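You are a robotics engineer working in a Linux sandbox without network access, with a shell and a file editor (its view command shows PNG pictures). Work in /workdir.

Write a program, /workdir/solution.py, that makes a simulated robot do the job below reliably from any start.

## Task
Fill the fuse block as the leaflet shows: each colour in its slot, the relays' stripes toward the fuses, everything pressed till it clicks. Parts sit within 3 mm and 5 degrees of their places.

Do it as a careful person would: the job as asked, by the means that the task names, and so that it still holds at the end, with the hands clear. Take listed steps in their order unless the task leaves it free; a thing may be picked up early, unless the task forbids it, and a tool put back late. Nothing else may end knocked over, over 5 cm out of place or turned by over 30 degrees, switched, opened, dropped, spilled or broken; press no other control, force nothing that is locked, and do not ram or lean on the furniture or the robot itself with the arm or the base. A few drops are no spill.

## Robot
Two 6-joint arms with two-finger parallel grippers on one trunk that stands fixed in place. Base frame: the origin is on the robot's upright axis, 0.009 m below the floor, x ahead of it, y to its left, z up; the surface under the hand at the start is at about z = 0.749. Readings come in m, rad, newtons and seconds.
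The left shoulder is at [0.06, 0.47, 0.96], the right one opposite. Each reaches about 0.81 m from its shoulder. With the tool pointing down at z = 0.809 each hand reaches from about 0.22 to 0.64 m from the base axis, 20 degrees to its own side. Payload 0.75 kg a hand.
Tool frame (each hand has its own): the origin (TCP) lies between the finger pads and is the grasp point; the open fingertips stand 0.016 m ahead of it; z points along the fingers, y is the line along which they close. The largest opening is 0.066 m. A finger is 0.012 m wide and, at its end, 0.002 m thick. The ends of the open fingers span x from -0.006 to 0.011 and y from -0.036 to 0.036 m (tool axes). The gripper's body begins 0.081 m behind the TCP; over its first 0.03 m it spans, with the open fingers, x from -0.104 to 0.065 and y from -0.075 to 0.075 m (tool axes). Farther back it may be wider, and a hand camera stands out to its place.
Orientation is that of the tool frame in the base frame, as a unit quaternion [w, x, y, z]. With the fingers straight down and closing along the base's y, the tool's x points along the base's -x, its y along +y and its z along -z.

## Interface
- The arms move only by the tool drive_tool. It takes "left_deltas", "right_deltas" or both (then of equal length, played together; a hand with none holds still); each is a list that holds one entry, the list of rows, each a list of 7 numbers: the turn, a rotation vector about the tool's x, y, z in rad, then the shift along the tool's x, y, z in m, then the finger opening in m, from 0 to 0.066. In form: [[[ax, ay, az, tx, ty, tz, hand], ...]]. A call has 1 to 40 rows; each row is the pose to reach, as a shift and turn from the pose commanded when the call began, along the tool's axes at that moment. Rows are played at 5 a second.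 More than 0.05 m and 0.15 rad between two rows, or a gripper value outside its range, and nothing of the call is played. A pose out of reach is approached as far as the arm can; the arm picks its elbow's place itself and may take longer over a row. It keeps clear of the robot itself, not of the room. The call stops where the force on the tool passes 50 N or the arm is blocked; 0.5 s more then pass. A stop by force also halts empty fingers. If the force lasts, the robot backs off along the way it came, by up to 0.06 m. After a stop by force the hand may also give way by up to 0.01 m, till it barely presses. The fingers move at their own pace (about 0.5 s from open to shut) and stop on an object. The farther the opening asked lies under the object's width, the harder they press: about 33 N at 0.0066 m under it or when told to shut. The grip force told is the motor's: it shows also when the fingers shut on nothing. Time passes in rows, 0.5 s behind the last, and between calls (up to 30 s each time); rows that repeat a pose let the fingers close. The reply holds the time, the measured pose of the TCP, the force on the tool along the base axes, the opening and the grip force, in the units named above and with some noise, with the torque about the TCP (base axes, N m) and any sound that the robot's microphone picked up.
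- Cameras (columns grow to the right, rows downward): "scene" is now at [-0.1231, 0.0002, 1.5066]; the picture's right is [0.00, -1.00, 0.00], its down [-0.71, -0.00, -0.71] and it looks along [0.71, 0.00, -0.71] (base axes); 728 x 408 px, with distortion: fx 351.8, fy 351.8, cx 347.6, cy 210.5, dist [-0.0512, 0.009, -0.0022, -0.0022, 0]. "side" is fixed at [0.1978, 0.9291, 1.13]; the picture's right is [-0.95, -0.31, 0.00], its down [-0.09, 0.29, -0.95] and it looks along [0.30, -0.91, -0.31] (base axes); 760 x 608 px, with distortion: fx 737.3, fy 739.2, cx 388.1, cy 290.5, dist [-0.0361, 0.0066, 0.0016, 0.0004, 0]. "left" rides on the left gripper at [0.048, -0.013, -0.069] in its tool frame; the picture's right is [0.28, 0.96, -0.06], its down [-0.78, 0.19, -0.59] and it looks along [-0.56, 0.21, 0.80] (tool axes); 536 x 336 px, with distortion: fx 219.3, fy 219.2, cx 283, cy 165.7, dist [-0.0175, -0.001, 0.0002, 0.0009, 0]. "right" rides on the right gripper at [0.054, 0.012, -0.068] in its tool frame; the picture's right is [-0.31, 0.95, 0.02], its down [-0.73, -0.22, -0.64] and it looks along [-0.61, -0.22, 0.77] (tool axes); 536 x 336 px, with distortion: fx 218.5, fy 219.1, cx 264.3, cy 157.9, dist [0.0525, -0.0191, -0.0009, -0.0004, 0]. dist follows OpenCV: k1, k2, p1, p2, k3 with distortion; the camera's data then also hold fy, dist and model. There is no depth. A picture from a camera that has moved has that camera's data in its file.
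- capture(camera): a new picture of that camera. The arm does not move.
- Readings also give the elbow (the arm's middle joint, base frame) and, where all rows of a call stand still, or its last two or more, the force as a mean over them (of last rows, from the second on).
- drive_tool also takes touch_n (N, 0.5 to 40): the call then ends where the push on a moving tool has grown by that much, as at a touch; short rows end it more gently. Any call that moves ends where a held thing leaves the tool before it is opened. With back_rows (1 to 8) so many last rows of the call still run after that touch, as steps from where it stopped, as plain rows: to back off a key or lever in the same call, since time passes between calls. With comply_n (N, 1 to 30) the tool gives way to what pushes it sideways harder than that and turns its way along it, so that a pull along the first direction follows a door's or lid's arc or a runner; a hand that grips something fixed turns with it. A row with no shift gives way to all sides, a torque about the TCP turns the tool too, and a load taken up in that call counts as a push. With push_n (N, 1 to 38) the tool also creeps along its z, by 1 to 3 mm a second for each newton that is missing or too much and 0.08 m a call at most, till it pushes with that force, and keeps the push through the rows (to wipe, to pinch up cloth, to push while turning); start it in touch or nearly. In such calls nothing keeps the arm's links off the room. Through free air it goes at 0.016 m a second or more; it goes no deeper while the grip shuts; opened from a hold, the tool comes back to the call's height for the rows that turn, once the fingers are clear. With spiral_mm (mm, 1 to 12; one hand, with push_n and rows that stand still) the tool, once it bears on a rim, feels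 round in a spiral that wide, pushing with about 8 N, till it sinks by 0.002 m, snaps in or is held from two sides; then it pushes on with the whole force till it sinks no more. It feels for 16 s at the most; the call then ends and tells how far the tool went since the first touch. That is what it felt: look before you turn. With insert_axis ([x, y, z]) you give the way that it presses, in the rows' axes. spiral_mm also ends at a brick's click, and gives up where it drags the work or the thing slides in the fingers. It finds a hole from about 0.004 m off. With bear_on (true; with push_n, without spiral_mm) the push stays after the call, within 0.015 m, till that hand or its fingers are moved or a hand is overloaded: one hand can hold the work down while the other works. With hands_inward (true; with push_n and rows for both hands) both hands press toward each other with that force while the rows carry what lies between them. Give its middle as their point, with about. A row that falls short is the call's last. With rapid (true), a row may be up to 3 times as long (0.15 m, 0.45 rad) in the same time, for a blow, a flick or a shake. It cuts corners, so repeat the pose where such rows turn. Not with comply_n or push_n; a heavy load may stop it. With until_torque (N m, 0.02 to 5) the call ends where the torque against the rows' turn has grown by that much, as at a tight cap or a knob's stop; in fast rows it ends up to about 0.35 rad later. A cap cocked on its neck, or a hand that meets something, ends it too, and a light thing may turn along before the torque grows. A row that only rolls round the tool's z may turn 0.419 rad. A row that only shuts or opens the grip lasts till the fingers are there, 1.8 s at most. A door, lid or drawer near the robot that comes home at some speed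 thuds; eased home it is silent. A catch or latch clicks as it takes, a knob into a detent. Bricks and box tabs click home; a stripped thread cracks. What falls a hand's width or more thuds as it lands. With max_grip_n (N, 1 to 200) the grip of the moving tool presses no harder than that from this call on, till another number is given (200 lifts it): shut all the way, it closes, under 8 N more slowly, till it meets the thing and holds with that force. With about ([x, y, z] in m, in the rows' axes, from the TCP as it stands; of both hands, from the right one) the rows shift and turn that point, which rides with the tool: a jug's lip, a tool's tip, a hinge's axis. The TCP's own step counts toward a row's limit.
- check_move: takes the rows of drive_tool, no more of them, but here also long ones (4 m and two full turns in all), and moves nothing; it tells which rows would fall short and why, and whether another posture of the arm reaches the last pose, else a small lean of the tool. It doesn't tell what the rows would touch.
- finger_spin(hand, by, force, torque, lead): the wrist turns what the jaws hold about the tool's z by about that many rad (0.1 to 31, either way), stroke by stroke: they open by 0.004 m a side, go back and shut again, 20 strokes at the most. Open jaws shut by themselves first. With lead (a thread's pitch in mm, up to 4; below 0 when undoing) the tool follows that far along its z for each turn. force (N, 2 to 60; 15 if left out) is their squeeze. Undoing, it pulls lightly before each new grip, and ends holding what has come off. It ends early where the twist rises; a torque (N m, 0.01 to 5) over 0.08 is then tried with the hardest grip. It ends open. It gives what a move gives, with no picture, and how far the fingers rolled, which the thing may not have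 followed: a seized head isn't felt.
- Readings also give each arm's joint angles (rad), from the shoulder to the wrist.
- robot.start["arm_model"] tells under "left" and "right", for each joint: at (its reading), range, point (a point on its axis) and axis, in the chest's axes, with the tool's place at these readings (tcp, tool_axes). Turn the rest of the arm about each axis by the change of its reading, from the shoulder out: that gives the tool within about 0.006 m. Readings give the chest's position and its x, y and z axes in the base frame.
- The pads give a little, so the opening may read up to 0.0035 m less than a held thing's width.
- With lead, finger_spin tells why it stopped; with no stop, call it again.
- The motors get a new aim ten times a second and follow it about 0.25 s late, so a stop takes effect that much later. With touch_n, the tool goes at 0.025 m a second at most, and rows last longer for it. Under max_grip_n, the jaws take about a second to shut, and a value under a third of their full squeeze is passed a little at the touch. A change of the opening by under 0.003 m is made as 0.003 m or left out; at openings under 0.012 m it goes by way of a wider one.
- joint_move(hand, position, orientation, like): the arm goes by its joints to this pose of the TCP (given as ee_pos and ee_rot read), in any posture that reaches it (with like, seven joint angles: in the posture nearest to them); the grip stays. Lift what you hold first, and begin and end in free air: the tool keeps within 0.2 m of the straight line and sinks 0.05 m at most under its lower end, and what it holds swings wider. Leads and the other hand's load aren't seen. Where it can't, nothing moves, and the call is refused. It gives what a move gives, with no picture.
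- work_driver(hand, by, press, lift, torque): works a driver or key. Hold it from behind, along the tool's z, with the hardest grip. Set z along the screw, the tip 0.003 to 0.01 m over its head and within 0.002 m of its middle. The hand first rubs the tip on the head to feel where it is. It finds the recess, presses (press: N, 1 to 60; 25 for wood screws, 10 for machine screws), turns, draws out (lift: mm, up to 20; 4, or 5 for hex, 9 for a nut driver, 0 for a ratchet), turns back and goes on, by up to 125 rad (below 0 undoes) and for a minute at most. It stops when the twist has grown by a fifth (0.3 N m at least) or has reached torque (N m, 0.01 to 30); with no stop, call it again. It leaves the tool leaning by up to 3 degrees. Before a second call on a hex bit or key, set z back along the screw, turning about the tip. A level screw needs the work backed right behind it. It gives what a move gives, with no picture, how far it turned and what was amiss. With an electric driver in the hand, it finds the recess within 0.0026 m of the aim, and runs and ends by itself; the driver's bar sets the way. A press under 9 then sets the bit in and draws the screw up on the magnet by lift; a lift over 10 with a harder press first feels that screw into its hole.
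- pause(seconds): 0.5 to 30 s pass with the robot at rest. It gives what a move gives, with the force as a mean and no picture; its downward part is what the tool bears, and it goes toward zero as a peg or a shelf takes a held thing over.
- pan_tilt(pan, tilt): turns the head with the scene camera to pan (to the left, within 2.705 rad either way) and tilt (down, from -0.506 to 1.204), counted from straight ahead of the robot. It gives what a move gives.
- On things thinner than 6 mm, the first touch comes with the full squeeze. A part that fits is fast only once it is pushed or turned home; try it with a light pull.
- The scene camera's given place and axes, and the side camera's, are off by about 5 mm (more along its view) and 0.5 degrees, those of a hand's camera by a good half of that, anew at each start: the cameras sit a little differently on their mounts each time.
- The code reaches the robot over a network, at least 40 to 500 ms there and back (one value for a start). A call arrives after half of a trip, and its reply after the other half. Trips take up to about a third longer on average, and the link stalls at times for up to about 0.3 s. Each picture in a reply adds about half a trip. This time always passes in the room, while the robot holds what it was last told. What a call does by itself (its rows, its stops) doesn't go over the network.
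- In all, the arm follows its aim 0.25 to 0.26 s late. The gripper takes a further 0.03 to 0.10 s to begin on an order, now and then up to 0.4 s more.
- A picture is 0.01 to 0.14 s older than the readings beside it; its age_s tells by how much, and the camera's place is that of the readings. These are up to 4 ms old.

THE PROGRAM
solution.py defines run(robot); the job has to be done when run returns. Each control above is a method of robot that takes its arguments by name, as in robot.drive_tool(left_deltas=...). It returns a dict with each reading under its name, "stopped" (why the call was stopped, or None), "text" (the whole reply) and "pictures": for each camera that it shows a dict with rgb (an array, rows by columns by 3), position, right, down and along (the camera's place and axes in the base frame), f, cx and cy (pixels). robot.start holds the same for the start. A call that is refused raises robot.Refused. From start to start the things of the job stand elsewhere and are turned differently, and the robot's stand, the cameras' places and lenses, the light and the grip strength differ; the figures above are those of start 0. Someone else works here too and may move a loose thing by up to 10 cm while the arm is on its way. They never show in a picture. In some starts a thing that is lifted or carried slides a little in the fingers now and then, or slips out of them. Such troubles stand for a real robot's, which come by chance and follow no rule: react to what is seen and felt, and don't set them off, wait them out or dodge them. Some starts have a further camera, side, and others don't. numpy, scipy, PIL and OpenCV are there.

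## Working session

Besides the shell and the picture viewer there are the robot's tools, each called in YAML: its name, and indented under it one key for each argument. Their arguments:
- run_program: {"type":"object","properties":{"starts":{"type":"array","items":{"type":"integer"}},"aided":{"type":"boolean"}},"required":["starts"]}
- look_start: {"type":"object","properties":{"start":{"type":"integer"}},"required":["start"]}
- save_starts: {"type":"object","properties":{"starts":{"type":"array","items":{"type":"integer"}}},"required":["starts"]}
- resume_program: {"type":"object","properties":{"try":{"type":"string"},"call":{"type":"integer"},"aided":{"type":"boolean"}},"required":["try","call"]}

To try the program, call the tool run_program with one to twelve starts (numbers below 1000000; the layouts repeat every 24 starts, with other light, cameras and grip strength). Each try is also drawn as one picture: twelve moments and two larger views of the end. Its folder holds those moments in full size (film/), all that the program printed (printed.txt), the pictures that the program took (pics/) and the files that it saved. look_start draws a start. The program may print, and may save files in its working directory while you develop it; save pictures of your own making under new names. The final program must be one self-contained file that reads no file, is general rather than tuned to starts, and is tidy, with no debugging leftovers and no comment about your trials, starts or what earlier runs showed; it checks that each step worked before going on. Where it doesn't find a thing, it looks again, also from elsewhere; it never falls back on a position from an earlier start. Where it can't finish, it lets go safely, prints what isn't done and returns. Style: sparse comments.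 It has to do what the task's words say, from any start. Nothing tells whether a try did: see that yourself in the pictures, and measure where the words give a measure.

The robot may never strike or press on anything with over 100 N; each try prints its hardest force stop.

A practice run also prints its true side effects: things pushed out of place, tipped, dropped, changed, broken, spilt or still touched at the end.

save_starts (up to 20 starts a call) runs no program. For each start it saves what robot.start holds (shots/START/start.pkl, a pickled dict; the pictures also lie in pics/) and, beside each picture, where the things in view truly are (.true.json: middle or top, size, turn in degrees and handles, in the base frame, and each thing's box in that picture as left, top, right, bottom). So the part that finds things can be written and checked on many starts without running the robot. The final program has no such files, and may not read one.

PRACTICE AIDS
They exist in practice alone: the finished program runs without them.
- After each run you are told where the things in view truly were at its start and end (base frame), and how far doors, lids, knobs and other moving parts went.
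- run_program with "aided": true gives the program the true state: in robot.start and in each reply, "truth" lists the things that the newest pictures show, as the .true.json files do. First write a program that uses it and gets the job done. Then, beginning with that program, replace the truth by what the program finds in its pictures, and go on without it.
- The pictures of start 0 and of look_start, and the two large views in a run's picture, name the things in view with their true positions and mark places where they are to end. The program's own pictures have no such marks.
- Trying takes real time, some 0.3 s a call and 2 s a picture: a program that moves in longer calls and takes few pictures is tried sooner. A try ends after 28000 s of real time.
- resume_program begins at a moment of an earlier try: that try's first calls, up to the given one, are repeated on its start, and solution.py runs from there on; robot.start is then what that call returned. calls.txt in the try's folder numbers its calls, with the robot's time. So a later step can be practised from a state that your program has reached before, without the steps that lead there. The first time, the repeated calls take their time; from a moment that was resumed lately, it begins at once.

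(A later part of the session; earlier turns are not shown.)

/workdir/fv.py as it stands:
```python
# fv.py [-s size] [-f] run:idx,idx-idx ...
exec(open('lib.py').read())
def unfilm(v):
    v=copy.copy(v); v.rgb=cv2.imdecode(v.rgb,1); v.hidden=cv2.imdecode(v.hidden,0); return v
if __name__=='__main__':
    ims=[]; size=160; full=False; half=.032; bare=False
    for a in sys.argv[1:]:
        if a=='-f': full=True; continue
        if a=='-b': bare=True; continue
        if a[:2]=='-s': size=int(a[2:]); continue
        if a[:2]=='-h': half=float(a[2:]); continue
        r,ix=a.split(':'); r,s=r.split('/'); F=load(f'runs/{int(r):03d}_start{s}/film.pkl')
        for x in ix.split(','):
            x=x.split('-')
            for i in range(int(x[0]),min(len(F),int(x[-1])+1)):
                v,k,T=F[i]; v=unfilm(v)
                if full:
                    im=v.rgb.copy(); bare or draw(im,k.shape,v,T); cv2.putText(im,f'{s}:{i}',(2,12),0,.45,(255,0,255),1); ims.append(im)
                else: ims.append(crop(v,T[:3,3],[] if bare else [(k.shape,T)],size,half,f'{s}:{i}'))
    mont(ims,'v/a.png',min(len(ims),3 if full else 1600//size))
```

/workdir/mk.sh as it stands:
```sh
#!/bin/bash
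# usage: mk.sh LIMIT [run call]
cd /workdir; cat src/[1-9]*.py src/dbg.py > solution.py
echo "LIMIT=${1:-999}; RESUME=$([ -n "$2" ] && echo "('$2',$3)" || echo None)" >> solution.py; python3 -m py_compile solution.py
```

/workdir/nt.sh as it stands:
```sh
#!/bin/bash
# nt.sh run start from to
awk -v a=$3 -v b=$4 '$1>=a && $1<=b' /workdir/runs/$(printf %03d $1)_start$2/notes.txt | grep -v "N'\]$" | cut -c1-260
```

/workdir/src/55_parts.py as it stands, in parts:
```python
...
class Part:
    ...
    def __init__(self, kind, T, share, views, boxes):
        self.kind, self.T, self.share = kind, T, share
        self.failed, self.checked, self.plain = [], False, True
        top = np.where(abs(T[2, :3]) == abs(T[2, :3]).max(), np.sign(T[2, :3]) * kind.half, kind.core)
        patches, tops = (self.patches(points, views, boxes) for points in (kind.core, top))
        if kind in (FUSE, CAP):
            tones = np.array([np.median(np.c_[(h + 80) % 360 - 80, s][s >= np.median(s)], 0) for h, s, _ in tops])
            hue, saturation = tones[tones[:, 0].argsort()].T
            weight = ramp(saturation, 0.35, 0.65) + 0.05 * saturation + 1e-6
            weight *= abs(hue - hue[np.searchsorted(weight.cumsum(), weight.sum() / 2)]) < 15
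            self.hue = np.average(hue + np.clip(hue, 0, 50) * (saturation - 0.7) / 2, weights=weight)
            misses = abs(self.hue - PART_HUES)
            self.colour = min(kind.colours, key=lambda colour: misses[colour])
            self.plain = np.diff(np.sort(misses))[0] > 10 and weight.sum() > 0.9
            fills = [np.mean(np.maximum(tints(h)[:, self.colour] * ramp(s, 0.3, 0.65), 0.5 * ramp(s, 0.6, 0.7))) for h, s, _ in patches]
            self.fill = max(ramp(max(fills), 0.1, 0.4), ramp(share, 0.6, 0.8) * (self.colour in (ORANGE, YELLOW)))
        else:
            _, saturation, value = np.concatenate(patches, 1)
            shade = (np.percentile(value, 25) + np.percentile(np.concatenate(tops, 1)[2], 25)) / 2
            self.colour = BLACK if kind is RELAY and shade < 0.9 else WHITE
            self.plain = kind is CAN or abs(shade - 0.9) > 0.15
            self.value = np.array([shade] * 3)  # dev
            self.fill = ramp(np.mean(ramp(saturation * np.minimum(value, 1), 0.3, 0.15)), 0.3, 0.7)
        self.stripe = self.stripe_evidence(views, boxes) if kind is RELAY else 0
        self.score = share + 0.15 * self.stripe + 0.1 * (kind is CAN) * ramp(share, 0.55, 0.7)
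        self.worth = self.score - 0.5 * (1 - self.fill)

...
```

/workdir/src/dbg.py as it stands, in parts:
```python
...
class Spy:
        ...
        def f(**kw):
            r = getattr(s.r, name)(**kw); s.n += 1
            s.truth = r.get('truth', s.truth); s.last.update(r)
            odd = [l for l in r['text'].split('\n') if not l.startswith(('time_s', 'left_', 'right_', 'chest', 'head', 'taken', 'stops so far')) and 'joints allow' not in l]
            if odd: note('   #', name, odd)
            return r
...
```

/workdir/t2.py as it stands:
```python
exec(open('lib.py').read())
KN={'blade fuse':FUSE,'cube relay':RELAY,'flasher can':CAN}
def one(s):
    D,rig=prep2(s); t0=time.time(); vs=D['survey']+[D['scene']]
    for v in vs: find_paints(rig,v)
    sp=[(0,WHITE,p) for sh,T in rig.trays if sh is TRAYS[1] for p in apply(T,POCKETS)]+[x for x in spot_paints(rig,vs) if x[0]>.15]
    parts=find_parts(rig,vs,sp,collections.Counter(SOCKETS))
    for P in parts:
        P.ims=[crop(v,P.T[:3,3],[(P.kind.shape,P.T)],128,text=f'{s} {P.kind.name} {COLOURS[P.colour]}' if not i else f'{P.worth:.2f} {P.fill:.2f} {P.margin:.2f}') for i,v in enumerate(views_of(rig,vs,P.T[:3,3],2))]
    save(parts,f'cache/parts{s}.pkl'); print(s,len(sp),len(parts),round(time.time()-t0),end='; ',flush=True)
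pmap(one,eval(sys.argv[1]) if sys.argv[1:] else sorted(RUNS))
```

```bash
cd /workdir && rm -f cache/trays*.pkl cache/leaf*.pkl; (time python3 t2.py && python3 t3.py) 2>&1 | cut -c1-250
```

```text
tray 5852.0 [0.8  0.64] [ 7.4 -1.3  0.2]
tray 5219.0 [0.47 0.75] [33.  -0.2 -0.4]
tray 5669.953125 [0.49 0.69] [ 4.9  0.4 -0.3]
tray 5187.0 [0.83 0.65] [ 5.6 -0.5  0.3]
leaflet 0.88 [-5.9  5.  -6.9  0.  -0.5 -0.3]
leaflet 0.86 [ 3.4 -1.4 -1.7  0.  -8.4 -4.8]
1 88 18 33; 0 123 19 35; tray 6151.78125 [0.56 0.65] [ 3.5 -3.3 -0.6]
tray 6108.0927734375 [0.76 0.58] [ 8.9 -0.4 -0.6]
leaflet 0.82 [-21.2   9.9 -16.1  -0.   -2.3  -1.4]
tray 6035.5 [0.82 0.71] [ 5.4 -2.4  0. ]
tray 5425.0625 [0.58 0.73] [ 5.9  1.2 -0.3]
leaflet 0.78 [ 4.4  2.8 -3.7  0.  -2.9 -1.7]
3 110 18 37; tray 5859.25 [0.8  0.65] [ 4.1 -0.4 -0.5]
tray 5428.0 [0.58 0.64] [ 3.6 -1.4 -0.6]
leaflet 0.85 [-4.2  2.7 -4.9 -0.   5.   2.9]
2 147 19 52; tray 6152.64013671875 [0.79 0.63] [ 3.6 -5.7  0.8]
tray 5407.5 [0.51 0.72] [ 6.7 -7.3  0.1]
leaflet 0.82 [ -3.3   2.6  -5.9   0.  -16.2  -9.4]
4 119 19 42; tray 6135.0 [0.79 0.62] [ 4.3 -1.1  1.1]
5 82 19 32; tray 5175.43701171875 [0.48 0.64] [17.2 -3.1  0.8]
leaflet 0.8 [  4.3  16.8 -28.9   0.   -4.7  -2.7]
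tray 5955.8212890625 [0.57 0.67] [ 4.7 -2.7  0.8]
tray 5434.1875 [0.81 0.55] [ 7.1  1.  -0.2]
leaflet 0.66 [ 0.5  4.1 -8.5  0.   7.6  4.4]
6 114 20 46; tray 6241.25 [0.8  0.63] [6.5 1.3 0.8]
tray 5329.15625 [0.56 0.69] [ 5.3  1.3 -0. ]
leaflet 0.85 [  6.8  -0.5  -1.1   0.  -13.8  -8. ]
7 156 19 68; tray 5571.75 [0.76 0.66] [ 4.8 -1.9 -0. ]
tray 5553.9365234375 [0.53 0.7 ] [ 5.1 -2.3  1.6]
leaflet 0.8 [-6.   6.5 -8.7 -0.   8.2  4.7]
8 87 18 36; tray 6499.1875 [0.75 0.56] [7.4 2.4 0.5]
tray 6174.171875 [0.45 0.66] [8.  2.2 2.7]
leaflet 0.82 [ -0.6  -0.5  -1.4   0.  -10.4  -6.1]
9 128 18 33; tray 5932.96875 [0.56 0.7 ] [ 3.7  0.2 -0.3]
tray 5037.84375 [0.8  0.65] [6.5 1.  0.2]
leaflet 0.69 [ 1.2  3.8 -6.8  0.  11.7  6.8]
11 90 19 28; tray 6131.9775390625 [0.74 0.57] [10.3  0.   0. ]
tray 5415.9375 [0.54 0.72] [ 5.6 -0.   1.3]
leaflet 0.49 [ 4.5  2.4 -3.7  0.  47.  27.1]
12 92 18 37; tray 5084.0 [0.81 0.64] [9.1 0.2 0.7]
tray 4824.0 [0.58 0.67] [28.7 -1.5  1.2]
leaflet 0.74 [  9.    6.   -8.3  -0.  -39.  -22.6]
13 155 20 32; tray 6137.26513671875 [0.78 0.63] [7.1 0.7 0.4]
tray 5547.25 [0.57 0.69] [5.7 0.3 1.1]
leaflet 0.86 [13.2  3.7 -6.  -0.  11.8  6.8]
14 101 20 39; tray 5929.15625 [0.58 0.53] [13.2 -4.8 -0.8]
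tray 5166.5625 [0.55 0.65] [17.3  8.9 -0.3]
leaflet 0.76 [  2.4   2.4  -3.   -0.  -19.9 -11.5]
15 135 20 62; tray 6017.75 [0.76 0.55] [9.4 1.1 0. ]
tray 5026.53125 [0.57 0.7 ] [17.2  4.2  0.1]
leaflet 0.74 [-1.9  6.6 -4.2 -0.  -4.6 -2.6]
17 101 18 36; tray 6079.78125 [0.79 0.62] [7.4 2.6 0.2]
16 138 20 67; tray 5318.3125 [0.46 0.63] [8.  0.8 0.7]
leaflet 0.82 [-0.1  0.2  1.9 -0.  -7.4 -4.3]
tray 6795.125 [0.57 0.7 ] [ 2.6  2.7 -0.2]
tray 6025.0 [0.8  0.66] [ 6.9 -0.5  1.2]
leaflet 0.83 [-11.7   4.2  -8.1   0.   27.2  15.7]
18 122 20 38; tray 6352.4453125 [0.81 0.62] [7.6 0.3 1.6]
tray 5403.1875 [0.54 0.65] [ 6.4 -1.  -0.6]
leaflet 0.91 [ 12.4   2.1  -4.3   0.  -24.4 -14.1]
19 157 20 46; tray 6279.85888671875 [0.56 0.69] [6.8 1.  0.4]
tray 6166.4462890625 [0.78 0.63] [ 7.4 -0.2 -0.2]
leaflet 0.79 [ 0.   4.8 -5.8  0.  18.3 10.6]
20 95 18 33; tray 6092.0 [0.78 0.51] [10.7 -2.3  0.9]
tray 5323.53125 [0.56 0.69] [ 8.6 -2.  -0.1]
leaflet 0.81 [-6.2  4.1 -8.   0.  18.1 10.4]
21 161 18 36; tray 6018.03076171875 [0.76 0.62] [4.2 0.2 1. ]
tray 5303.03125 [0.52 0.67] [3.5 1.  1.1]
leaflet 0.86 [-2.6 -0.6  0.2 -0.  13.1  7.6]
22 108 21 40; tray 6269.53125 [0.78 0.56] [3.2 0.9 1.4]
tray 5398.046875 [0.59 0.72] [5.4 1.6 1.6]
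leaflet 0.88 [ 10.4   2.2  -3.5   0.  -13.6  -7.8]
23 80 19 49; 34 131 18 39; 
real	9m17.628s
user	17m57.213s
sys	0m6.123s
0 BBGGKKKOORRWWYYYcp [0.82 0.82 0.77 0.55]
1 BBGGKKKOORRWWYYYcp [0.85 0.83 0.8 ]
2 BBGGKKKOORRWWYYYcp [0.8  0.74 0.66 0.51]
3 BBGGKKKOORRWWYYYcp [0.87 0.83 0.82]
4 BBGGKKKOORRWWYYYcp [0.83 0.79 0.74 0.55] [relay [0.497, -0.466] t90: #1 relay e5 dt0]
5 BBGGKKKOORRWWYYYcp [0.85 0.84 0.8  0.51]
6 BBGGKKKOORRWWYYYcp [0.77 0.67 0.65 0.56 0.53]
7 BBGGKKKOORRWWYYYcp [0.82 0.8  0.72 0.52]
8 BBGGKKKOORRWWYYYcp [0.82 0.82 0.72] [relay [0.56, -0.231] t0: #17 relay e7 dt0]
9 BBGGKKKOORRWWYYYcp [0.8  0.8  0.77]
11 BBGGKKKOORRWWYYYcp [0.82 0.8  0.79 0.51]
12 BBGGKKKOORRWWYYYcp [0.84 0.82 0.75]
13 BBGGKKKOORRWWYYYcp [0.85 0.83 0.79 0.54 0.5 ]
14 BBGGKKKOORRWWYYYcp [0.82 0.82 0.77 0.69 0.61] [relay [0.679, -0.412] t90: #15 relay e7 dt0] [relay [0.541, -0.333] t0: #13 relay e5 dt0] [relay [0.475, -0.304] t90: #3 relay e6 dt0]
15 BBGGKKKOORRWWYYYcp [0.81 0.76 0.74 0.64 0.52] [ fuse [0.696, 0.419] t90: #16 fuse e16 dt0]
16 BBGGKKKOORRWWYYYcp [0.64 0.62 0.55 0.53 0.51] [relay [0.448, -0.22] t90: #16 relay e7 dt0] [ fuse [0.617, -0.176] t0: #12 fuse e6 dt0]
17 BBGGKKKOORRWWYYYcp [0.85 0.84 0.83]
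18 BBGGKKKOORRWWWYYYp [0.83 0.81 0.74 0.7  0.5 ] [r can [0.709, -0.184] t90: #18 can e8 dt2]
19 BGGKKKOORRWWWYYYcp [0.84 0.69 0.66 0.54 0.52] [relay [0.465, -0.274] t90: #14 relay e6 dt0] [relay [0.368, -0.224] t90: #1 relay e5 dt0] [r can [0.615, -0.208] t90: #4 can e5 dt0] [ fuse [0.439, -0.141] t53: #19 fuse e8 dt127] [ fuse [0.46, -0.129
20 BBGGKKKOORRWWYYYcp [0.85 0.8  0.78]
21 BBGGKKKOORRWWYYYcp [0.84 0.81 0.77]
22 BBGGKKKOORRWWYYYcp [0.8  0.79 0.78 0.61 0.5  0.5 ]
23 BBGGKKKOORRWWYYYcp [0.82 0.81 0.65 0.5 ]
34 BBGGKKKOORRWWYYYcp [0.78 0.77 0.76]
fuse [0.6616 0.7966 0.8836] [0.534 1.    1.   ]
relay [0.536  0.7151 0.8173] [0.8898 1.     1.    ]
can [0.6899 0.7063 0.79  ] [0.6953 0.9771 1.    ]
[[0.51 0.51 0.52 0.52 0.52 0.53 0.53 0.53 0.56 0.56 0.56 0.56 0.57 0.58 0.61 0.62 0.64 0.76 0.77 1.24 1.28 1.3  1.32 1.34 1.36 1.37 1.39 1.42 1.42 1.42 1.44 1.45 1.46
  1.48 1.49]
 [0.51 0.51 0.52 0.52 0.52 0.53 0.53 0.53 0.56 0.56 0.56 0.56 0.57 0.58 0.61 0.62 0.64 0.76 0.77 1.24 1.28 1.3  1.32 1.34 1.36 1.37 1.39 1.42 1.42 1.42 1.44 1.45 1.46
  1.48 1.49]
 [0.51 0.51 0.52 0.52 0.52 0.53 0.53 0.53 0.56 0.56 0.56 0.56 0.57 0.58 0.61 0.62 0.64 0.76 0.77 1.24 1.28 1.3  1.32 1.34 1.36 1.37 1.39 1.42 1.42 1.42 1.44 1.45 1.46
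  1.48 1.49]]
```

```bash
cd /workdir && sed -i 's/shade < 0.9 else/shade < 0.95 else/; s/abs(shade - 0.9) > 0.15/abs(shade - 0.95) > 0.15/' src/55_parts.py && ./mk.sh 80 && mkdir -p old/v25 && cp src/*.py old/v25/ && tail -1 solution.py
```

```text
LIMIT=80; RESUME=None
```

run_program:
  starts: [7,8,11,16,18,19]

```text
start 7: the program ran to its end; ended at 1384 s after 778 calls; force stops 0; side effects: none; picture: runs/025_start7/film.png
truly, at the start (base frame, m): fuse block middle [0.501, 0.124, 0.778], turned -86.0 degrees; cube relay middle [0.724, -0.182, 0.758], turned 177.0 degrees; cube relay middle [0.369, 0.399, 0.766], turned -158.0 degrees; cube relay middle [0.439, 0.439, 0.773], turned -126.0 degrees; cube relay middle [0.403, 0.374, 0.766], turned 74.0 degrees; cube relay middle [0.638, -0.191, 0.758], turned -62.0 degrees; flasher can middle [0.644, -0.258, 0.759], turned 149.0 degrees; blade fuse middle [0.461, 0.483, 0.751], turned -177.0 degrees; blade fuse middle [0.346, 0.188, 0.749], turned -30.0 degrees; blade fuse middle [0.565, -0.191, 0.765], turned 115.0 degrees; blade fuse middle [0.593, 0.371, 0.749], turned -116.0 degrees; blade fuse middle [0.463, 0.55, 0.749], turned 136.0 degrees; blade fuse middle [0.27, 0.319, 0.749], turned 136.0 degrees; blade fuse middle [0.491, -0.14, 0.771], turned -85.0 degrees; blade fuse middle [0.535, -0.137, 0.771], turned -85.0 degrees; blade fuse middle [0.54, 0.476, 0.753], turned -176.0 degrees
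truly, at the end (base frame, m): fuse block middle [0.501, 0.124, 0.778], turned -86.0 degrees; cube relay middle [0.539, 0.149, 0.802], turned -87.0 degrees; cube relay middle [0.536, 0.194, 0.802], turned -86.0 degrees; cube relay middle [0.542, 0.105, 0.802], turned -86.0 degrees; cube relay middle [0.533, 0.239, 0.802], turned -86.0 degrees; cube relay middle [0.546, 0.06, 0.802], turned -84.0 degrees; flasher can middle [0.549, 0.015, 0.805], turned -86.0 degrees; blade fuse middle [0.487, 0.236, 0.8], turned 94.0 degrees; blade fuse middle [0.49, 0.191, 0.799], turned 94.0 degrees; blade fuse middle [0.464, 0.054, 0.799], turned 94.0 degrees; blade fuse middle [0.496, 0.102, 0.799], turned 94.0 degrees; blade fuse middle [0.454, 0.189, 0.8], turned 94.0 degrees; blade fuse middle [0.503, 0.012, 0.799], turned 94.0 degrees; blade fuse middle [0.457, 0.144, 0.8], turned -86.0 degrees; blade fuse middle [0.5, 0.056, 0.8], turned -86.0 degrees; blade fuse middle [0.451, 0.234, 0.799], turned 94.0 degrees
18 of 18 parts are seated.
steps 26

start 8: the program ran to its end; ended at 1281 s after 779 calls; force stops 0; side effects: none; picture: runs/025_start8/film.png
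truly, at the start (base frame, m): fuse block middle [0.556, 0.015, 0.772], turned -83.0 degrees; cube relay middle [0.419, -0.143, 0.752], turned 1.0 degrees; cube relay middle [0.56, -0.231, 0.767], turned -78.0 degrees; cube relay middle [0.574, -0.285, 0.767], turned -77.0 degrees; cube relay middle [0.685, -0.234, 0.752], turned 50.0 degrees; cube relay middle [0.75, -0.355, 0.752], turned 1.0 degrees; flasher can middle [0.5, -0.342, 0.761], turned 0.0 degrees; blade fuse middle [0.315, 0.337, 0.743], turned 122.0 degrees; blade fuse middle [0.35, 0.0, 0.743], turned -160.0 degrees; blade fuse middle [0.46, 0.394, 0.743], turned 155.0 degrees; blade fuse middle [0.422, 0.041, 0.743], turned 115.0 degrees; blade fuse middle [0.648, 0.383, 0.743], turned 136.0 degrees; blade fuse middle [0.595, 0.209, 0.751], turned -99.0 degrees; blade fuse middle [0.466, 0.259, 0.765], turned -77.0 degrees; blade fuse middle [0.509, 0.268, 0.765], turned -77.0 degrees; blade fuse middle [0.354, 0.144, 0.743], turned -64.0 degrees
truly, at the end (base frame, m): fuse block middle [0.556, 0.015, 0.772], turned -83.0 degrees; cube relay middle [0.593, 0.042, 0.796], turned -83.0 degrees; cube relay middle [0.603, -0.047, 0.796], turned -83.0 degrees; cube relay middle [0.598, -0.002, 0.796], turned -85.0 degrees; cube relay middle [0.583, 0.132, 0.796], turned -84.0 degrees; cube relay middle [0.588, 0.087, 0.796], turned -85.0 degrees; flasher can middle [0.609, -0.092, 0.799], turned -85.0 degrees; blade fuse middle [0.537, 0.127, 0.794], turned 97.0 degrees; blade fuse middle [0.563, -0.097, 0.794], turned 97.0 degrees; blade fuse middle [0.547, 0.037, 0.793], turned 97.0 degrees; blade fuse middle [0.501, 0.122, 0.794], turned 97.0 degrees; blade fuse middle [0.558, -0.053, 0.794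], turned 97.0 degrees; blade fuse middle [0.542, 0.082, 0.793], turned 97.0 degrees; blade fuse middle [0.553, -0.007, 0.794], turned -83.0 degrees; blade fuse middle [0.506, 0.078, 0.793], turned -83.0 degrees; blade fuse middle [0.512, 0.033, 0.793], turned 97.0 degrees
18 of 18 parts are seated.
steps 26

start 11: the program ran to its end; ended at 2103 s after 1295 calls; force stops 0; side effects: none; picture: runs/025_start11/film.png
truly, at the start (base frame, m): fuse block middle [0.528, 0.051, 0.782], turned 130.0 degrees; cube relay middle [0.458, -0.16, 0.762], turned -80.0 degrees; cube relay middle [0.58, -0.153, 0.776], turned -79.0 degrees; cube relay middle [0.591, -0.207, 0.776], turned -94.0 degrees; cube relay middle [0.654, -0.316, 0.762], turned 13.0 degrees; cube relay middle [0.729, -0.297, 0.762], turned -132.0 degrees; flasher can middle [0.601, -0.261, 0.779], turned 101.0 degrees; blade fuse middle [0.449, 0.439, 0.752], turned -34.0 degrees; blade fuse middle [0.71, 0.389, 0.752], turned -103.0 degrees; blade fuse middle [0.521, 0.496, 0.752], turned -76.0 degrees; blade fuse middle [0.663, 0.454, 0.752], turned -25.0 degrees; blade fuse middle [0.258, 0.296, 0.752], turned -130.0 degrees; blade fuse middle [0.572, 0.252, 0.755], turned -8.0 degrees; blade fuse middle [0.485, 0.327, 0.775], turned -73.0 degrees; blade fuse middle [0.527, 0.339, 0.775], turned -73.0 degrees; blade fuse middle [0.385, 0.265, 0.752], turned 68.0 degrees
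truly, at the end (base frame, m): fuse block middle [0.528, 0.051, 0.782], turned 129.0 degrees; cube relay middle [0.511, 0.009, 0.806], turned 130.0 degrees; cube relay middle [0.454, 0.078, 0.806], turned 129.0 degrees; cube relay middle [0.569, -0.061, 0.805], turned 129.0 degrees; cube relay middle [0.483, 0.043, 0.806], turned 129.0 degrees; cube relay middle [0.54, -0.026, 0.806], turned 129.0 degrees; flasher can middle [0.426, 0.113, 0.808], turned 130.0 degrees; blade fuse middle [0.546, 0.096, 0.803], turned 129.0 degrees; blade fuse middle [0.461, 0.142, 0.803], turned -51.0 degrees; blade fuse middle [0.518, 0.13, 0.803], turned 129.0 degrees; blade fuse middle [0.575, 0.06, 0.803], turned 129.0 degrees; blade fuse middle [0.49, 0.107, 0.803], turned -51.0 degrees; blade fuse middle [0.576, 0.002, 0.804], turned 129.0 degrees; blade fuse middle [0.518, 0.073, 0.803], turned 129.0 degrees; blade fuse middle [0.603, 0.026, 0.803], turned -51.0 degrees; blade fuse middle [0.632, -0.009, 0.803], turned 129.0 degrees
18 of 18 parts are seated.
steps 35

start 16: the program ran to its end; ended at 1713 s after 949 calls; force stops 0; side effects: none; picture: runs/025_start16/film.png
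truly, at the start (base frame, m): fuse block middle [0.507, 0.086, 0.779], turned -64.0 degrees; cube relay middle [0.598, -0.325, 0.759], turned -11.0 degrees; cube relay middle [0.434, 0.399, 0.773], turned 150.0 degrees; cube relay middle [0.458, 0.35, 0.773], turned -13.0 degrees; cube relay middle [0.532, -0.327, 0.759], turned 56.0 degrees; cube relay middle [0.448, -0.22, 0.759], turned 76.0 degrees; flasher can middle [0.395, -0.076, 0.76], turned -40.0 degrees; blade fuse middle [0.335, 0.124, 0.749], turned -121.0 degrees; blade fuse middle [0.544, 0.503, 0.749], turned -91.0 degrees; blade fuse middle [0.271, 0.178, 0.749], turned -125.0 degrees; blade fuse middle [0.539, 0.443, 0.749], turned -93.0 degrees; blade fuse middle [0.308, 0.488, 0.749], turned 56.0 degrees; blade fuse middle [0.604, 0.233, 0.749], turned 104.0 degrees; blade fuse middle [0.574, -0.183, 0.772], turned -81.0 degrees; blade fuse middle [0.617, -0.176, 0.772], turned -81.0 degrees; blade fuse middle [0.456, 0.495, 0.749], turned 85.0 degrees
truly, at the end (base frame, m): fuse block middle [0.504, 0.085, 0.779], turned -65.0 degrees; cube relay middle [0.493, 0.204, 0.802], turned -65.0 degrees; cube relay middle [0.569, 0.041, 0.803], turned -65.0 degrees; cube relay middle [0.55, 0.082, 0.802], turned -66.0 degrees; cube relay middle [0.531, 0.122, 0.802], turned -65.0 degrees; cube relay middle [0.512, 0.163, 0.802], turned -66.0 degrees; flasher can middle [0.588, 0.0, 0.805], turned 117.0 degrees; blade fuse middle [0.451, 0.184, 0.8], turned 115.0 degrees; blade fuse middle [0.47, 0.144, 0.8], turned 115.0 degrees; blade fuse middle [0.495, 0.006, 0.8], turned 115.0 degrees; blade fuse middle [0.418, 0.169, 0.8], turned 115.0 degrees; blade fuse middle [0.527, 0.022, 0.802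], turned 115.0 degrees; blade fuse middle [0.547, -0.019, 0.8], turned 115.0 degrees; blade fuse middle [0.509, 0.062, 0.8], turned -65.0 degrees; blade fuse middle [0.438, 0.128, 0.8], turned -65.0 degrees; blade fuse middle [0.457, 0.088, 0.8], turned 115.0 degrees
18 of 18 parts are seated.
steps 29

start 18: the program ran to its end; ended at 1523 s after 845 calls; force stops 0; side effects: none; picture: runs/025_start18/film.png
truly, at the start (base frame, m): fuse block middle [0.489, 0.093, 0.775], turned -90.0 degrees; cube relay middle [0.479, -0.114, 0.763], turned 152.0 degrees; cube relay middle [0.554, -0.111, 0.769], turned 142.0 degrees; cube relay middle [0.566, -0.165, 0.769], turned 60.0 degrees; cube relay middle [0.569, -0.272, 0.755], turned -74.0 degrees; cube relay middle [0.628, -0.299, 0.755], turned -27.0 degrees; flasher can middle [0.709, -0.184, 0.755], turned -20.0 degrees; blade fuse middle [0.644, 0.497, 0.745], turned 73.0 degrees; blade fuse middle [0.307, 0.225, 0.745], turned -12.0 degrees; blade fuse middle [0.216, 0.301, 0.745], turned 15.0 degrees; blade fuse middle [0.539, 0.286, 0.745], turned 16.0 degrees; blade fuse middle [0.264, 0.365, 0.745], turned -138.0 degrees; blade fuse middle [0.474, 0.477, 0.75], turned 138.0 degrees; blade fuse middle [0.413, 0.373, 0.768], turned -83.0 degrees; blade fuse middle [0.457, 0.379, 0.768], turned -83.0 degrees; blade fuse middle [0.557, 0.378, 0.745], turned 138.0 degrees
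truly, at the end (base frame, m): fuse block middle [0.489, 0.093, 0.775], turned -90.0 degrees; cube relay middle [0.529, 0.07, 0.798], turned -90.0 degrees; cube relay middle [0.529, 0.16, 0.798], turned -92.0 degrees; cube relay middle [0.529, 0.115, 0.798], turned -90.0 degrees; cube relay middle [0.53, 0.205, 0.798], turned -90.0 degrees; cube relay middle [0.529, 0.025, 0.798], turned -91.0 degrees; flasher can middle [0.529, -0.02, 0.801], turned 91.0 degrees; blade fuse middle [0.447, 0.071, 0.796], turned 90.0 degrees; blade fuse middle [0.483, -0.019, 0.796], turned 90.0 degrees; blade fuse middle [0.447, 0.025, 0.796], turned 90.0 degrees; blade fuse middle [0.448, 0.206, 0.796], turned 90.0 degrees; blade fuse middle [0.447, 0.161, 0.796], turned 90.0 degrees; blade fuse middle [0.483, 0.161, 0.796], turned 90.0 degrees; blade fuse middle [0.483, 0.071, 0.796], turned -90.0 degrees; blade fuse middle [0.483, 0.026, 0.796], turned 90.0 degrees; blade fuse middle [0.447, 0.116, 0.796], turned 90.0 degrees
18 of 18 parts are seated.
steps 27

start 19: the program ran to its end; ended at 1584 s after 908 calls; force stops 1, the hardest at 50 N; side effects: none; picture: runs/025_start19/film.png
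truly, at the start (base frame, m): fuse block middle [0.501, 0.125, 0.765], turned -93.0 degrees; cube relay middle [0.465, -0.274, 0.745], turned -113.0 degrees; cube relay middle [0.52, 0.413, 0.76], turned 77.0 degrees; cube relay middle [0.508, 0.36, 0.76], turned -58.0 degrees; cube relay middle [0.582, 0.348, 0.753], turned 162.0 degrees; cube relay middle [0.368, -0.224, 0.745], turned 59.0 degrees; flasher can middle [0.615, -0.208, 0.746], turned 73.0 degrees; blade fuse middle [0.439, -0.141, 0.75], turned 89.0 degrees; blade fuse middle [0.548, 0.291, 0.736], turned -174.0 degrees; blade fuse middle [0.702, 0.365, 0.736], turned -171.0 degrees; blade fuse middle [0.598, 0.52, 0.736], turned 0.0 degrees; blade fuse middle [0.676, 0.452, 0.736], turned 31.0 degrees; blade fuse middle [0.321, 0.23, 0.736], turned -67.0 degrees; blade fuse middle [0.46, -0.129, 0.758], turned -91.0 degrees; blade fuse middle [0.505, -0.13, 0.758], turned 89.0 degrees; blade fuse middle [0.407, 0.561, 0.736], turned -52.0 degrees
truly, at the end (base frame, m): fuse block middle [0.501, 0.125, 0.765], turned -93.0 degrees; cube relay middle [0.542, 0.145, 0.789], turned -94.0 degrees; cube relay middle [0.544, 0.19, 0.789], turned -95.0 degrees; cube relay middle [0.539, 0.1, 0.789], turned -94.0 degrees; cube relay middle [0.546, 0.235, 0.789], turned -93.0 degrees; cube relay middle [0.537, 0.055, 0.789], turned -93.0 degrees; flasher can middle [0.535, 0.01, 0.792], turned -93.0 degrees; blade fuse middle [0.458, 0.105, 0.786], turned 87.0 degrees; blade fuse middle [0.489, 0.013, 0.786], turned 87.0 degrees; blade fuse middle [0.455, 0.06, 0.787], turned 87.0 degrees; blade fuse middle [0.493, 0.103, 0.787], turned 87.0 degrees; blade fuse middle [0.462, 0.194, 0.787], turned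 87.0 degrees; blade fuse middle [0.498, 0.193, 0.786], turned 87.0 degrees; blade fuse middle [0.464, 0.239, 0.786], turned -93.0 degrees; blade fuse middle [0.491, 0.057, 0.786], turned 87.0 degrees; blade fuse middle [0.46, 0.149, 0.786], turned 87.0 degrees
18 of 18 parts are seated.
steps 30
```

```bash
cd /workdir && cat > odd.sh <<'EOF'
#!/bin/bash
cd /workdir; python3 sm.py "$@" | grep -vE "^[0-9]+ s[0-9]+ [a-z-]+ I[lr][34]:\([^)]*\)f[0-9]+ T[0-9./L]+[yz]? (hov0.[45][0-9]* )?((h-[0-9] )+P[0-9]+@[-0-9.]+ OK|down)$" | cut -c1-400
EOF
chmod +x odd.sh; ./odd.sh 25
```

```text
## runs/025_start11 1280 2079.5 ==== seat 0 relay black cpu 331 wall 3013 rss 745
80 s5 whi-can Ir4:(0.60,-0.26,t0,w0.93)f0 T0.4/47/47 h-2 h-2 h-2 P12@9.9 TWIST 7 9.7 TWIST -7 9.6 TWIST 14 9.5 TWIST -14 9.6 TWIST 21 9.3 TWIST -21 9.4 P27@9.4 h-2 FAILED f9 h-2 h-2 P12@9.3 TWIST 7 9.4 TWIST -7 9.2 TWIST 14 9.2 TWIST -14 9.3 TWIST 21 9.1 TWIST -21 9.4 P27@9.4 h-2 FAILED f13 h-3 h-3 P12@9.0 TWIST 7 9.4 TWIST -7 9.0 TWIST 14 9.0 TWIST -14 9.0 TWIST 21 9.2 TWIST -21 9.0 P27@9.0 h-2 F
316 s0 bla-relay Il3:(0.27,0.00,t90,w0.84)f51 T1.7/43/47 b0 b0 h-3 P38@-3.7 h-9 TAMP 19 f59 TAMPED False [1.7 1.8 8.2] f60 Ir3:(0.57,-0.06,t6,w0.96)f61 SILENT [0.0014 0.0023 0.0053]
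370 s0 bla-relay Ir3:(0.57,-0.06,t6,w0.94)f64 T3.8/29/34 h-2 h-3 P38@0.9 h-13 TAMP 19 f72 TAMPED False [1.4 1. 8.6] f73 Ir3:(0.57,-0.06,t1,w0.89)f74 SILENT [-0.0017 -0.0017 0.0058]
420 s0 bla-relay Ir3:(0.57,-0.06,t1,w0.87)f77 T3.3/41/41 h1 h0 h-3 P38@-0.3 h-13 TAMP 31 f85 P20@843.4 P27@843.2 P33@843.0 P38@839.0 TAMPED True [-0.2 1.9 -0. ] f86 OK
470 s2 bla-relay Il3:(0.46,-0.16,t90,w0.95)f87 T4.8/59/34/L4 h-1 h-1 h-4 P38@-3.9 h-10 TAMP 12 f95 P20@843.6 P27@843.0 P33@842.9 P38@842.9 P43@842.8 TAMPED False [-0.1 1.1 3.8] f96 Il3:(0.51,0.01,t8,w0.92)f97 SILENT [-0.0016 0.002 0.0053]
527 s2 bla-relay Il3:(0.51,0.01,t1,w0.85)f100 T2.3/29/28 h-0 h-2 P38@-1.9 h-7 TAMP 13 f108 TAMPED False [ 0.3 -1.7 6.8] f109 Il3:(0.51,0.01,t1,w0.89)f110 SILENT [-0.002 0.0019 0.0062]
578 s2 bla-relay Il3:(0.51,0.01,t1,w0.93)f113 T3.4/21/20 h0 h0 h-3 P38@0.2 h-7 TAMP 13 f121 P20@846.0 P27@845.5 P33@845.5 P38@842.6 TAMPED True [1.7 0.1 3. ] f122 OK
729 s6 blu-fuse Il3:(0.50,0.27,t0,w0.82)f147 T3.4/47/47y b0 b0 h-6 P38@1.7 h-10 TAMP 14 f155 P20@833.9 TAMPED True [ 1.8 -1.9 -1. ] f156 OK
901 s10 red-fuse Il3:(0.27,-0.00,t90,w0.92)f188 T5.4/52/38 h-3 P27@11.9 TWIST 2 11.6 TWIST -2 11.7 h7 FAILED f196 h-4 P38@34.7 h41 FAILED f200 h-5 P38@3.6 h-8 TAMP 10 f204 P20@835.9 TAMPED True [ 0.6 -0.3 -0.3] f205 OK
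1280 s0 bla-relay
## runs/025_start16 935 1687.4 ==== seat 0 relay black cpu 274 wall 2343 rss 745
102 s5 whi-can Il3:(0.27,-0.00,t90,w0.84)f5 T0.4/43/47 h-2 h-2 h-2 P12@9.3 TWIST 7 10.3 TWIST -7 1.7 P20@0.1 OK
217 s2 bla-relay Il3:black-relay(0.27,0.00,t90,w0.93)>Nonef31 stock stock
422 s10 red-fuse tight way -13.4 Il3:(0.30,0.49,t90,w0.92)f77 T6.1/46/44 h-2 h-3 P38@3.6 h-9 TAMP 7 f85 P20@835.6 P27@833.8 P33@832.7 TAMPED False [-2.6 -1.6 -0.1] f86 Il3:(0.52,0.02,t1,w0.86)f87 SILENT [-0.0005 0.0018 0.0018] OK
478 s9 yel-fuse Ir4:(0.56,-0.18,t0,w0.69)f90 T13.7/38/38 h-2 h-8 P38@-6.8 h-15 TAMP 9 f99 P20@820.0 TAMPED False [ -2.4 3.8 -13.2] f100 Il3:(0.50,0.07,t90,w0.89)f101 SILENT None
650 s6 blu-fuse Il3:(0.32,0.13,t90,w0.89)f131 T2.1/40/50 h0 h-1 h-2 P27@8.8 TWIST 2 8.7 TWIST -2 8.6 h-4 FAILED f139 h2 h1 h1 h-2 P27@3.9 OK
935 s0 bla-relay
## runs/025_start18 831 1496.7 ==== seat 0 relay black cpu 231 wall 2206 rss 745
160 s3 bla-relay Ir3:(0.47,-0.12,t90,w0.93)f18 T6.7/49/41 h-2 h-3 P27@7.6 TWIST 2 5.6 TWIST -2 5.2 P38@4.9 h-7 TAMP 17 f26 P20@835.4 P27@834.8 P33@830.5 TAMPED True [ 3.1 1.1 -0.7] f27 OK
278 s1 whi-relay Il3:(0.27,0.00,t1,w1.00)f45 T0.3/20/20 h-1 h-2 P27@6.0 TWIST 2 6.1 TWIST -2 5.1 P33@1.1 OK
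614 s15 blu-fuse Il3:(0.27,-0.00,t90,w0.86)f123 T1.1/30/60 h2 h-1 h-1 h-2 P27@8.5 TWIST 2 7.7 TWIST -2 7.3 h-6 FAILED f131 h-2 h-2 h-2 P27@1.3 OK
701 s13 red-fuse tight way -11.5 Il3:(0.26,0.37,t90,w0.91)f141 T9.1/10/90z down
831 s0 bla-relay
## runs/025_start19 894 1560.1 ==== seat 0 relay black cpu 266 wall 2266 rss 745
125 s4 whi-relay Ir3:(0.38,-0.23,t90,w0.92)f12 T6.8/40/50 h-2 h-3 P27@6.7 TWIST 2 6.0 # drive_tool ['heard: pop'] TWIST -2 5.7 P38@4.5 h-8 TAMP 9 f20 P20@826.0 P27@825.7 P33@825.5 P38@821.8 TAMPED True [ 0.9 -0.8 -0.9] f21 OK
260 s1 whi-relay Il3:(0.52,0.42,t1,w0.88)f41 T0.4/20/20 h-2 h-2 P27@5.0 TWIST 2 5.3 TWIST -2 0.5 OK
293 s0 bla-relay Il3:(0.57,0.35,t90,w0.89)f48 T6.8/49/41 b0 b0 h-3 h-4 P38@3.9 h-8 TAMP 9 f56 P20@826.8 P27@825.9 TAMPED True [3.8 0.5 1.2] f57 OK
450 s8 ora-fuse Il3:orange-fuse(0.27,0.03,t90,w0.92)>Nonef84 stock stock
471 s8 ora-fuse Il5:(0.35,0.09,t90,w0.90)f87 T7.8/0/90 down
601 s16 ora-fuse stock
648 s16 ora-fuse Il5:(0.70,0.38,t90,w0.86)f120 T12.5/24/73z down
699 s15 blu-fuse inf Ir5:blue-fuse(0.43,-0.13,t180,w0.55)>orange-fuse(0.42,-0.13,t0,w0.09)f133 stock
894 s0 bla-relay
## runs/025_start7 765 1365.3 ==== seat 0 relay black cpu 251 wall 2000 rss 745
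129 s4 whi-relay Il3:(0.27,0.00,t90,w0.92)f12 T1.2/40/50 h-1 h-3 P27@5.0 TWIST 2 0.7 OK
303 s1 whi-relay Il3:(0.38,0.40,t90,w0.92)f53 T6.6/56/34 h-2 h-2 h-2 P27@6.3 TWIST 2 3.5 P38@-0.5 h-12 TAMP 12 f61 P20@836.0 TAMPED True [ 1.3 -1.1 1.5] f62 OK
375 s11 gre-fuse tight way -9.5 Il3:(0.28,0.32,t90,w0.92)f70 T1.3/49/41 h-4 P27@-0.1 OK
765 s0 bla-relay
## runs/025_start8 764 1252.0 ==== seat 0 relay black cpu 206 wall 1763 rss 745
82 s5 whi-can Ir3:(0.50,-0.35,t90,w0.86)f0 T0.5/45/47 h-4 P12@4.5 TWIST 7 0.0 OK
371 s8 ora-fuse Il3:(0.46,0.40,t90,w0.89)f69 T1.8/30/60 b0 h-2 h-3 P27@-0.6 OK
764 s0 bla-relay
```

```bash
cd /workdir && grep -h "  # " runs/025_*/notes.txt runs/022_*/notes.txt | grep -v "N'\]$" | sed 's/^[0-9]* [0-9.]* *//; s/stops so far[^N]*N., //' | cut -c1-150 | sort | uniq -c; grep -n "stopped in" runs/025_start19/notes.txt | cut -c1-200; ./nt.sh 25 19 100 170; for s in 7 8 11 16 18 19; do grep -c snap runs/025_start$s/notes.txt; done
```

```text
      1 # drive_tool [''stopped in row 2 (left hand): the force on the tool passed its limit at 94 N (the readings are from after the stop); the commanded pos
      1 # drive_tool [''stopped in row 2 (right hand): the force on the tool passed its limit at 55 N (the readings are from after the stop); the commanded po
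      1 # drive_tool ['heard: pop']
      1 # drive_tool ['heard: snap', 'stopped in row 2 (left hand): the force on the tool passed its limit at 50 N (the readings are from after the stop); the
    201 # drive_tool ['heard: snap']
      1 # drive_tool ['stopped in row 6 (left hand): the held thing left the tool; the commanded pose is now the measured one']
235:339 608.4    # drive_tool ['heard: snap', 'stopped in row 2 (left hand): the force on the tool passed its limit at 50 N (the readings are from after the stop); the commanded pose is now the measur
103 216.1  inspect right 3 white-can(0.27,0.03,t90,w0.91) -> white-can(0.27,0.03,t90,w0.86) [-2.  2.  1.] 0.05 0 f5 f6 f7
103 216.1  take 1.1 tilt 42 50 lean 0  [0.  0.  1.5] 30.0 43.0
105 220.3   hover 0.86 [ 0.5  0.1 -0.1] f8
106 222.0     settle [-0.3  0.5 -0.9]
107 223.8     settle [-0.3 -0.2 -1.1]
108 225.4   shut -1.4 [-0.   0.   0.3 -0.3  2.8  3.8]
110 227.5   held 0.86 [0.1 0.1 0. ] [ 0. -0.  0.] f9
112 232.6   held 0.85 [-0.1 -0.3  0.1] [-0.1 -0.  -0.1] f10
112 232.6   block 25 0.6 [-0.4  0.1 -0.  -0.4]
114 234.8   held 0.83 [-0.   0.   0.1] [-0.1 -0.  -0.1] f11
114 234.8   block 25 0.7 [-0.1 -0.2 -0.   0.2]
115 236.4     settle [ 0.8 -0.7 -0.2]
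116 237.7     settle [ 0.9 -1.3 -0.6]
117 238.9     settle [1.3 2.2 4. ]
118 240.2     settle [-0.2 -0.1 -0.4]
119 242.1   height -2.5 [-0.2  1.7] False
120 247.0   height -8.1 [ 0.9 -0.5] False
121 248.1   press 12 0.9 [5.7, 5.3, 6.9] False
122 249.1    # drive_tool ['heard: snap']
122 249.1   press 20 -0.7 [8.7, 5.2, 13.7] True
125 254.0 SEATED 5
125 254.0 ==== seat 4 relay white cpu 88 wall 410 rss 745
125 254.0  plan 0.5 6.8 inf 1 white-relay(0.38,-0.22,t90,w0.86)
131 266.2  inspect right 3 white-relay(0.38,-0.22,t90,w0.86) -> white-relay(0.38,-0.23,t90,w0.92) [-0.2 -0.4  1.5] 0.38 0 f12 f13 f14
131 266.2  take 6.8 tilt 40 50 lean 0  [ 0.  0. -1.] 27.6 40.6
133 269.2   hover 0.78 [ 0.4  0.3 -0.8] f15
134 271.0     settle [-0.2  0.6 -0.3]
135 272.9     settle [-0.6  0.2  1. ]
136 274.0   shut -0.7 [-1.3  1.2 -0.3 -4.  -2.1  2.3]
138 276.2   held 0.82 [0.  0.5 0.1] [ 0.  -0.1 -0. ] f16
140 282.3   held 0.88 [ 0.1 -0.   0.1] [ 0. -0.  0.] f17
140 282.3   block 21 0.7 [ 0.5  0.1 -0.  -2.7]
142 284.5   held 0.82 [0.  0.  0.1] [-0.  -0.   0.1] f18
142 284.5   block 18 0.8 [-0.4 -0.1  0.   0.3]
143 286.1     settle [0.6 1.  1.6]
144 287.1     settle [-0.5  0.   1.9]
145 288.2     settle [-0.3  1.   1.7]
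146 289.2     settle [-0.7  0.7 -0.4]
147 290.3     settle [-0.4  0.7  0.3]
148 291.9   height -2.5 [0.4 0.6] False
149 296.5   height -2.9 [-0.7  1. ] False
150 297.6   press 12 8.6 [-0.1, -0.1, 12.5] False
151 298.6   press 20 8.1 [3.0, 2.4, 9.4] False
152 299.7   press 27 6.7 [4.8, 4.2, 9.0] False
153 300.9   TWIST 2 6.0
154 302.2    # drive_tool ['heard: pop']
154 302.2   TWIST -2 5.7
155 303.2   press 33 5.3 [1.5, 0.7, 18.9] False
156 304.3   press 38 4.5 [2.3, 0.6, 20.3] False
158 305.1   held 0.72 [0.3 0.  0.1] [ 0.1 -0.1 -0.1] f19
158 305.1   height -7.6 [-0.8  0.1] False
163 316.1   TAMP 9 f20
164 318.1     settle [ 0.7 -0.2  1.6]
165 319.1     settle [1.  0.3 2. ]
166 320.2     settle [ 0.6  1.1 -2.2]
167 321.2     settle [0.  0.8 0.3]
168 322.9     tips [1.4 2.5 5.2]
169 323.9   press 20 826.0 [-0.2, 0.6, 19.0] False
169 323.9     tips [-1.2  4.3  3.3]
170 325.0   press 27 825.7 [-6.0, 4.2, 24.7] False
170 325.0     tips [-1.9  4.4  2.9]
18
18
18
17
18
18
```

```bash
cd /workdir && python3 fv.py -f 25/19:16-21
```

```text
(no output)
```

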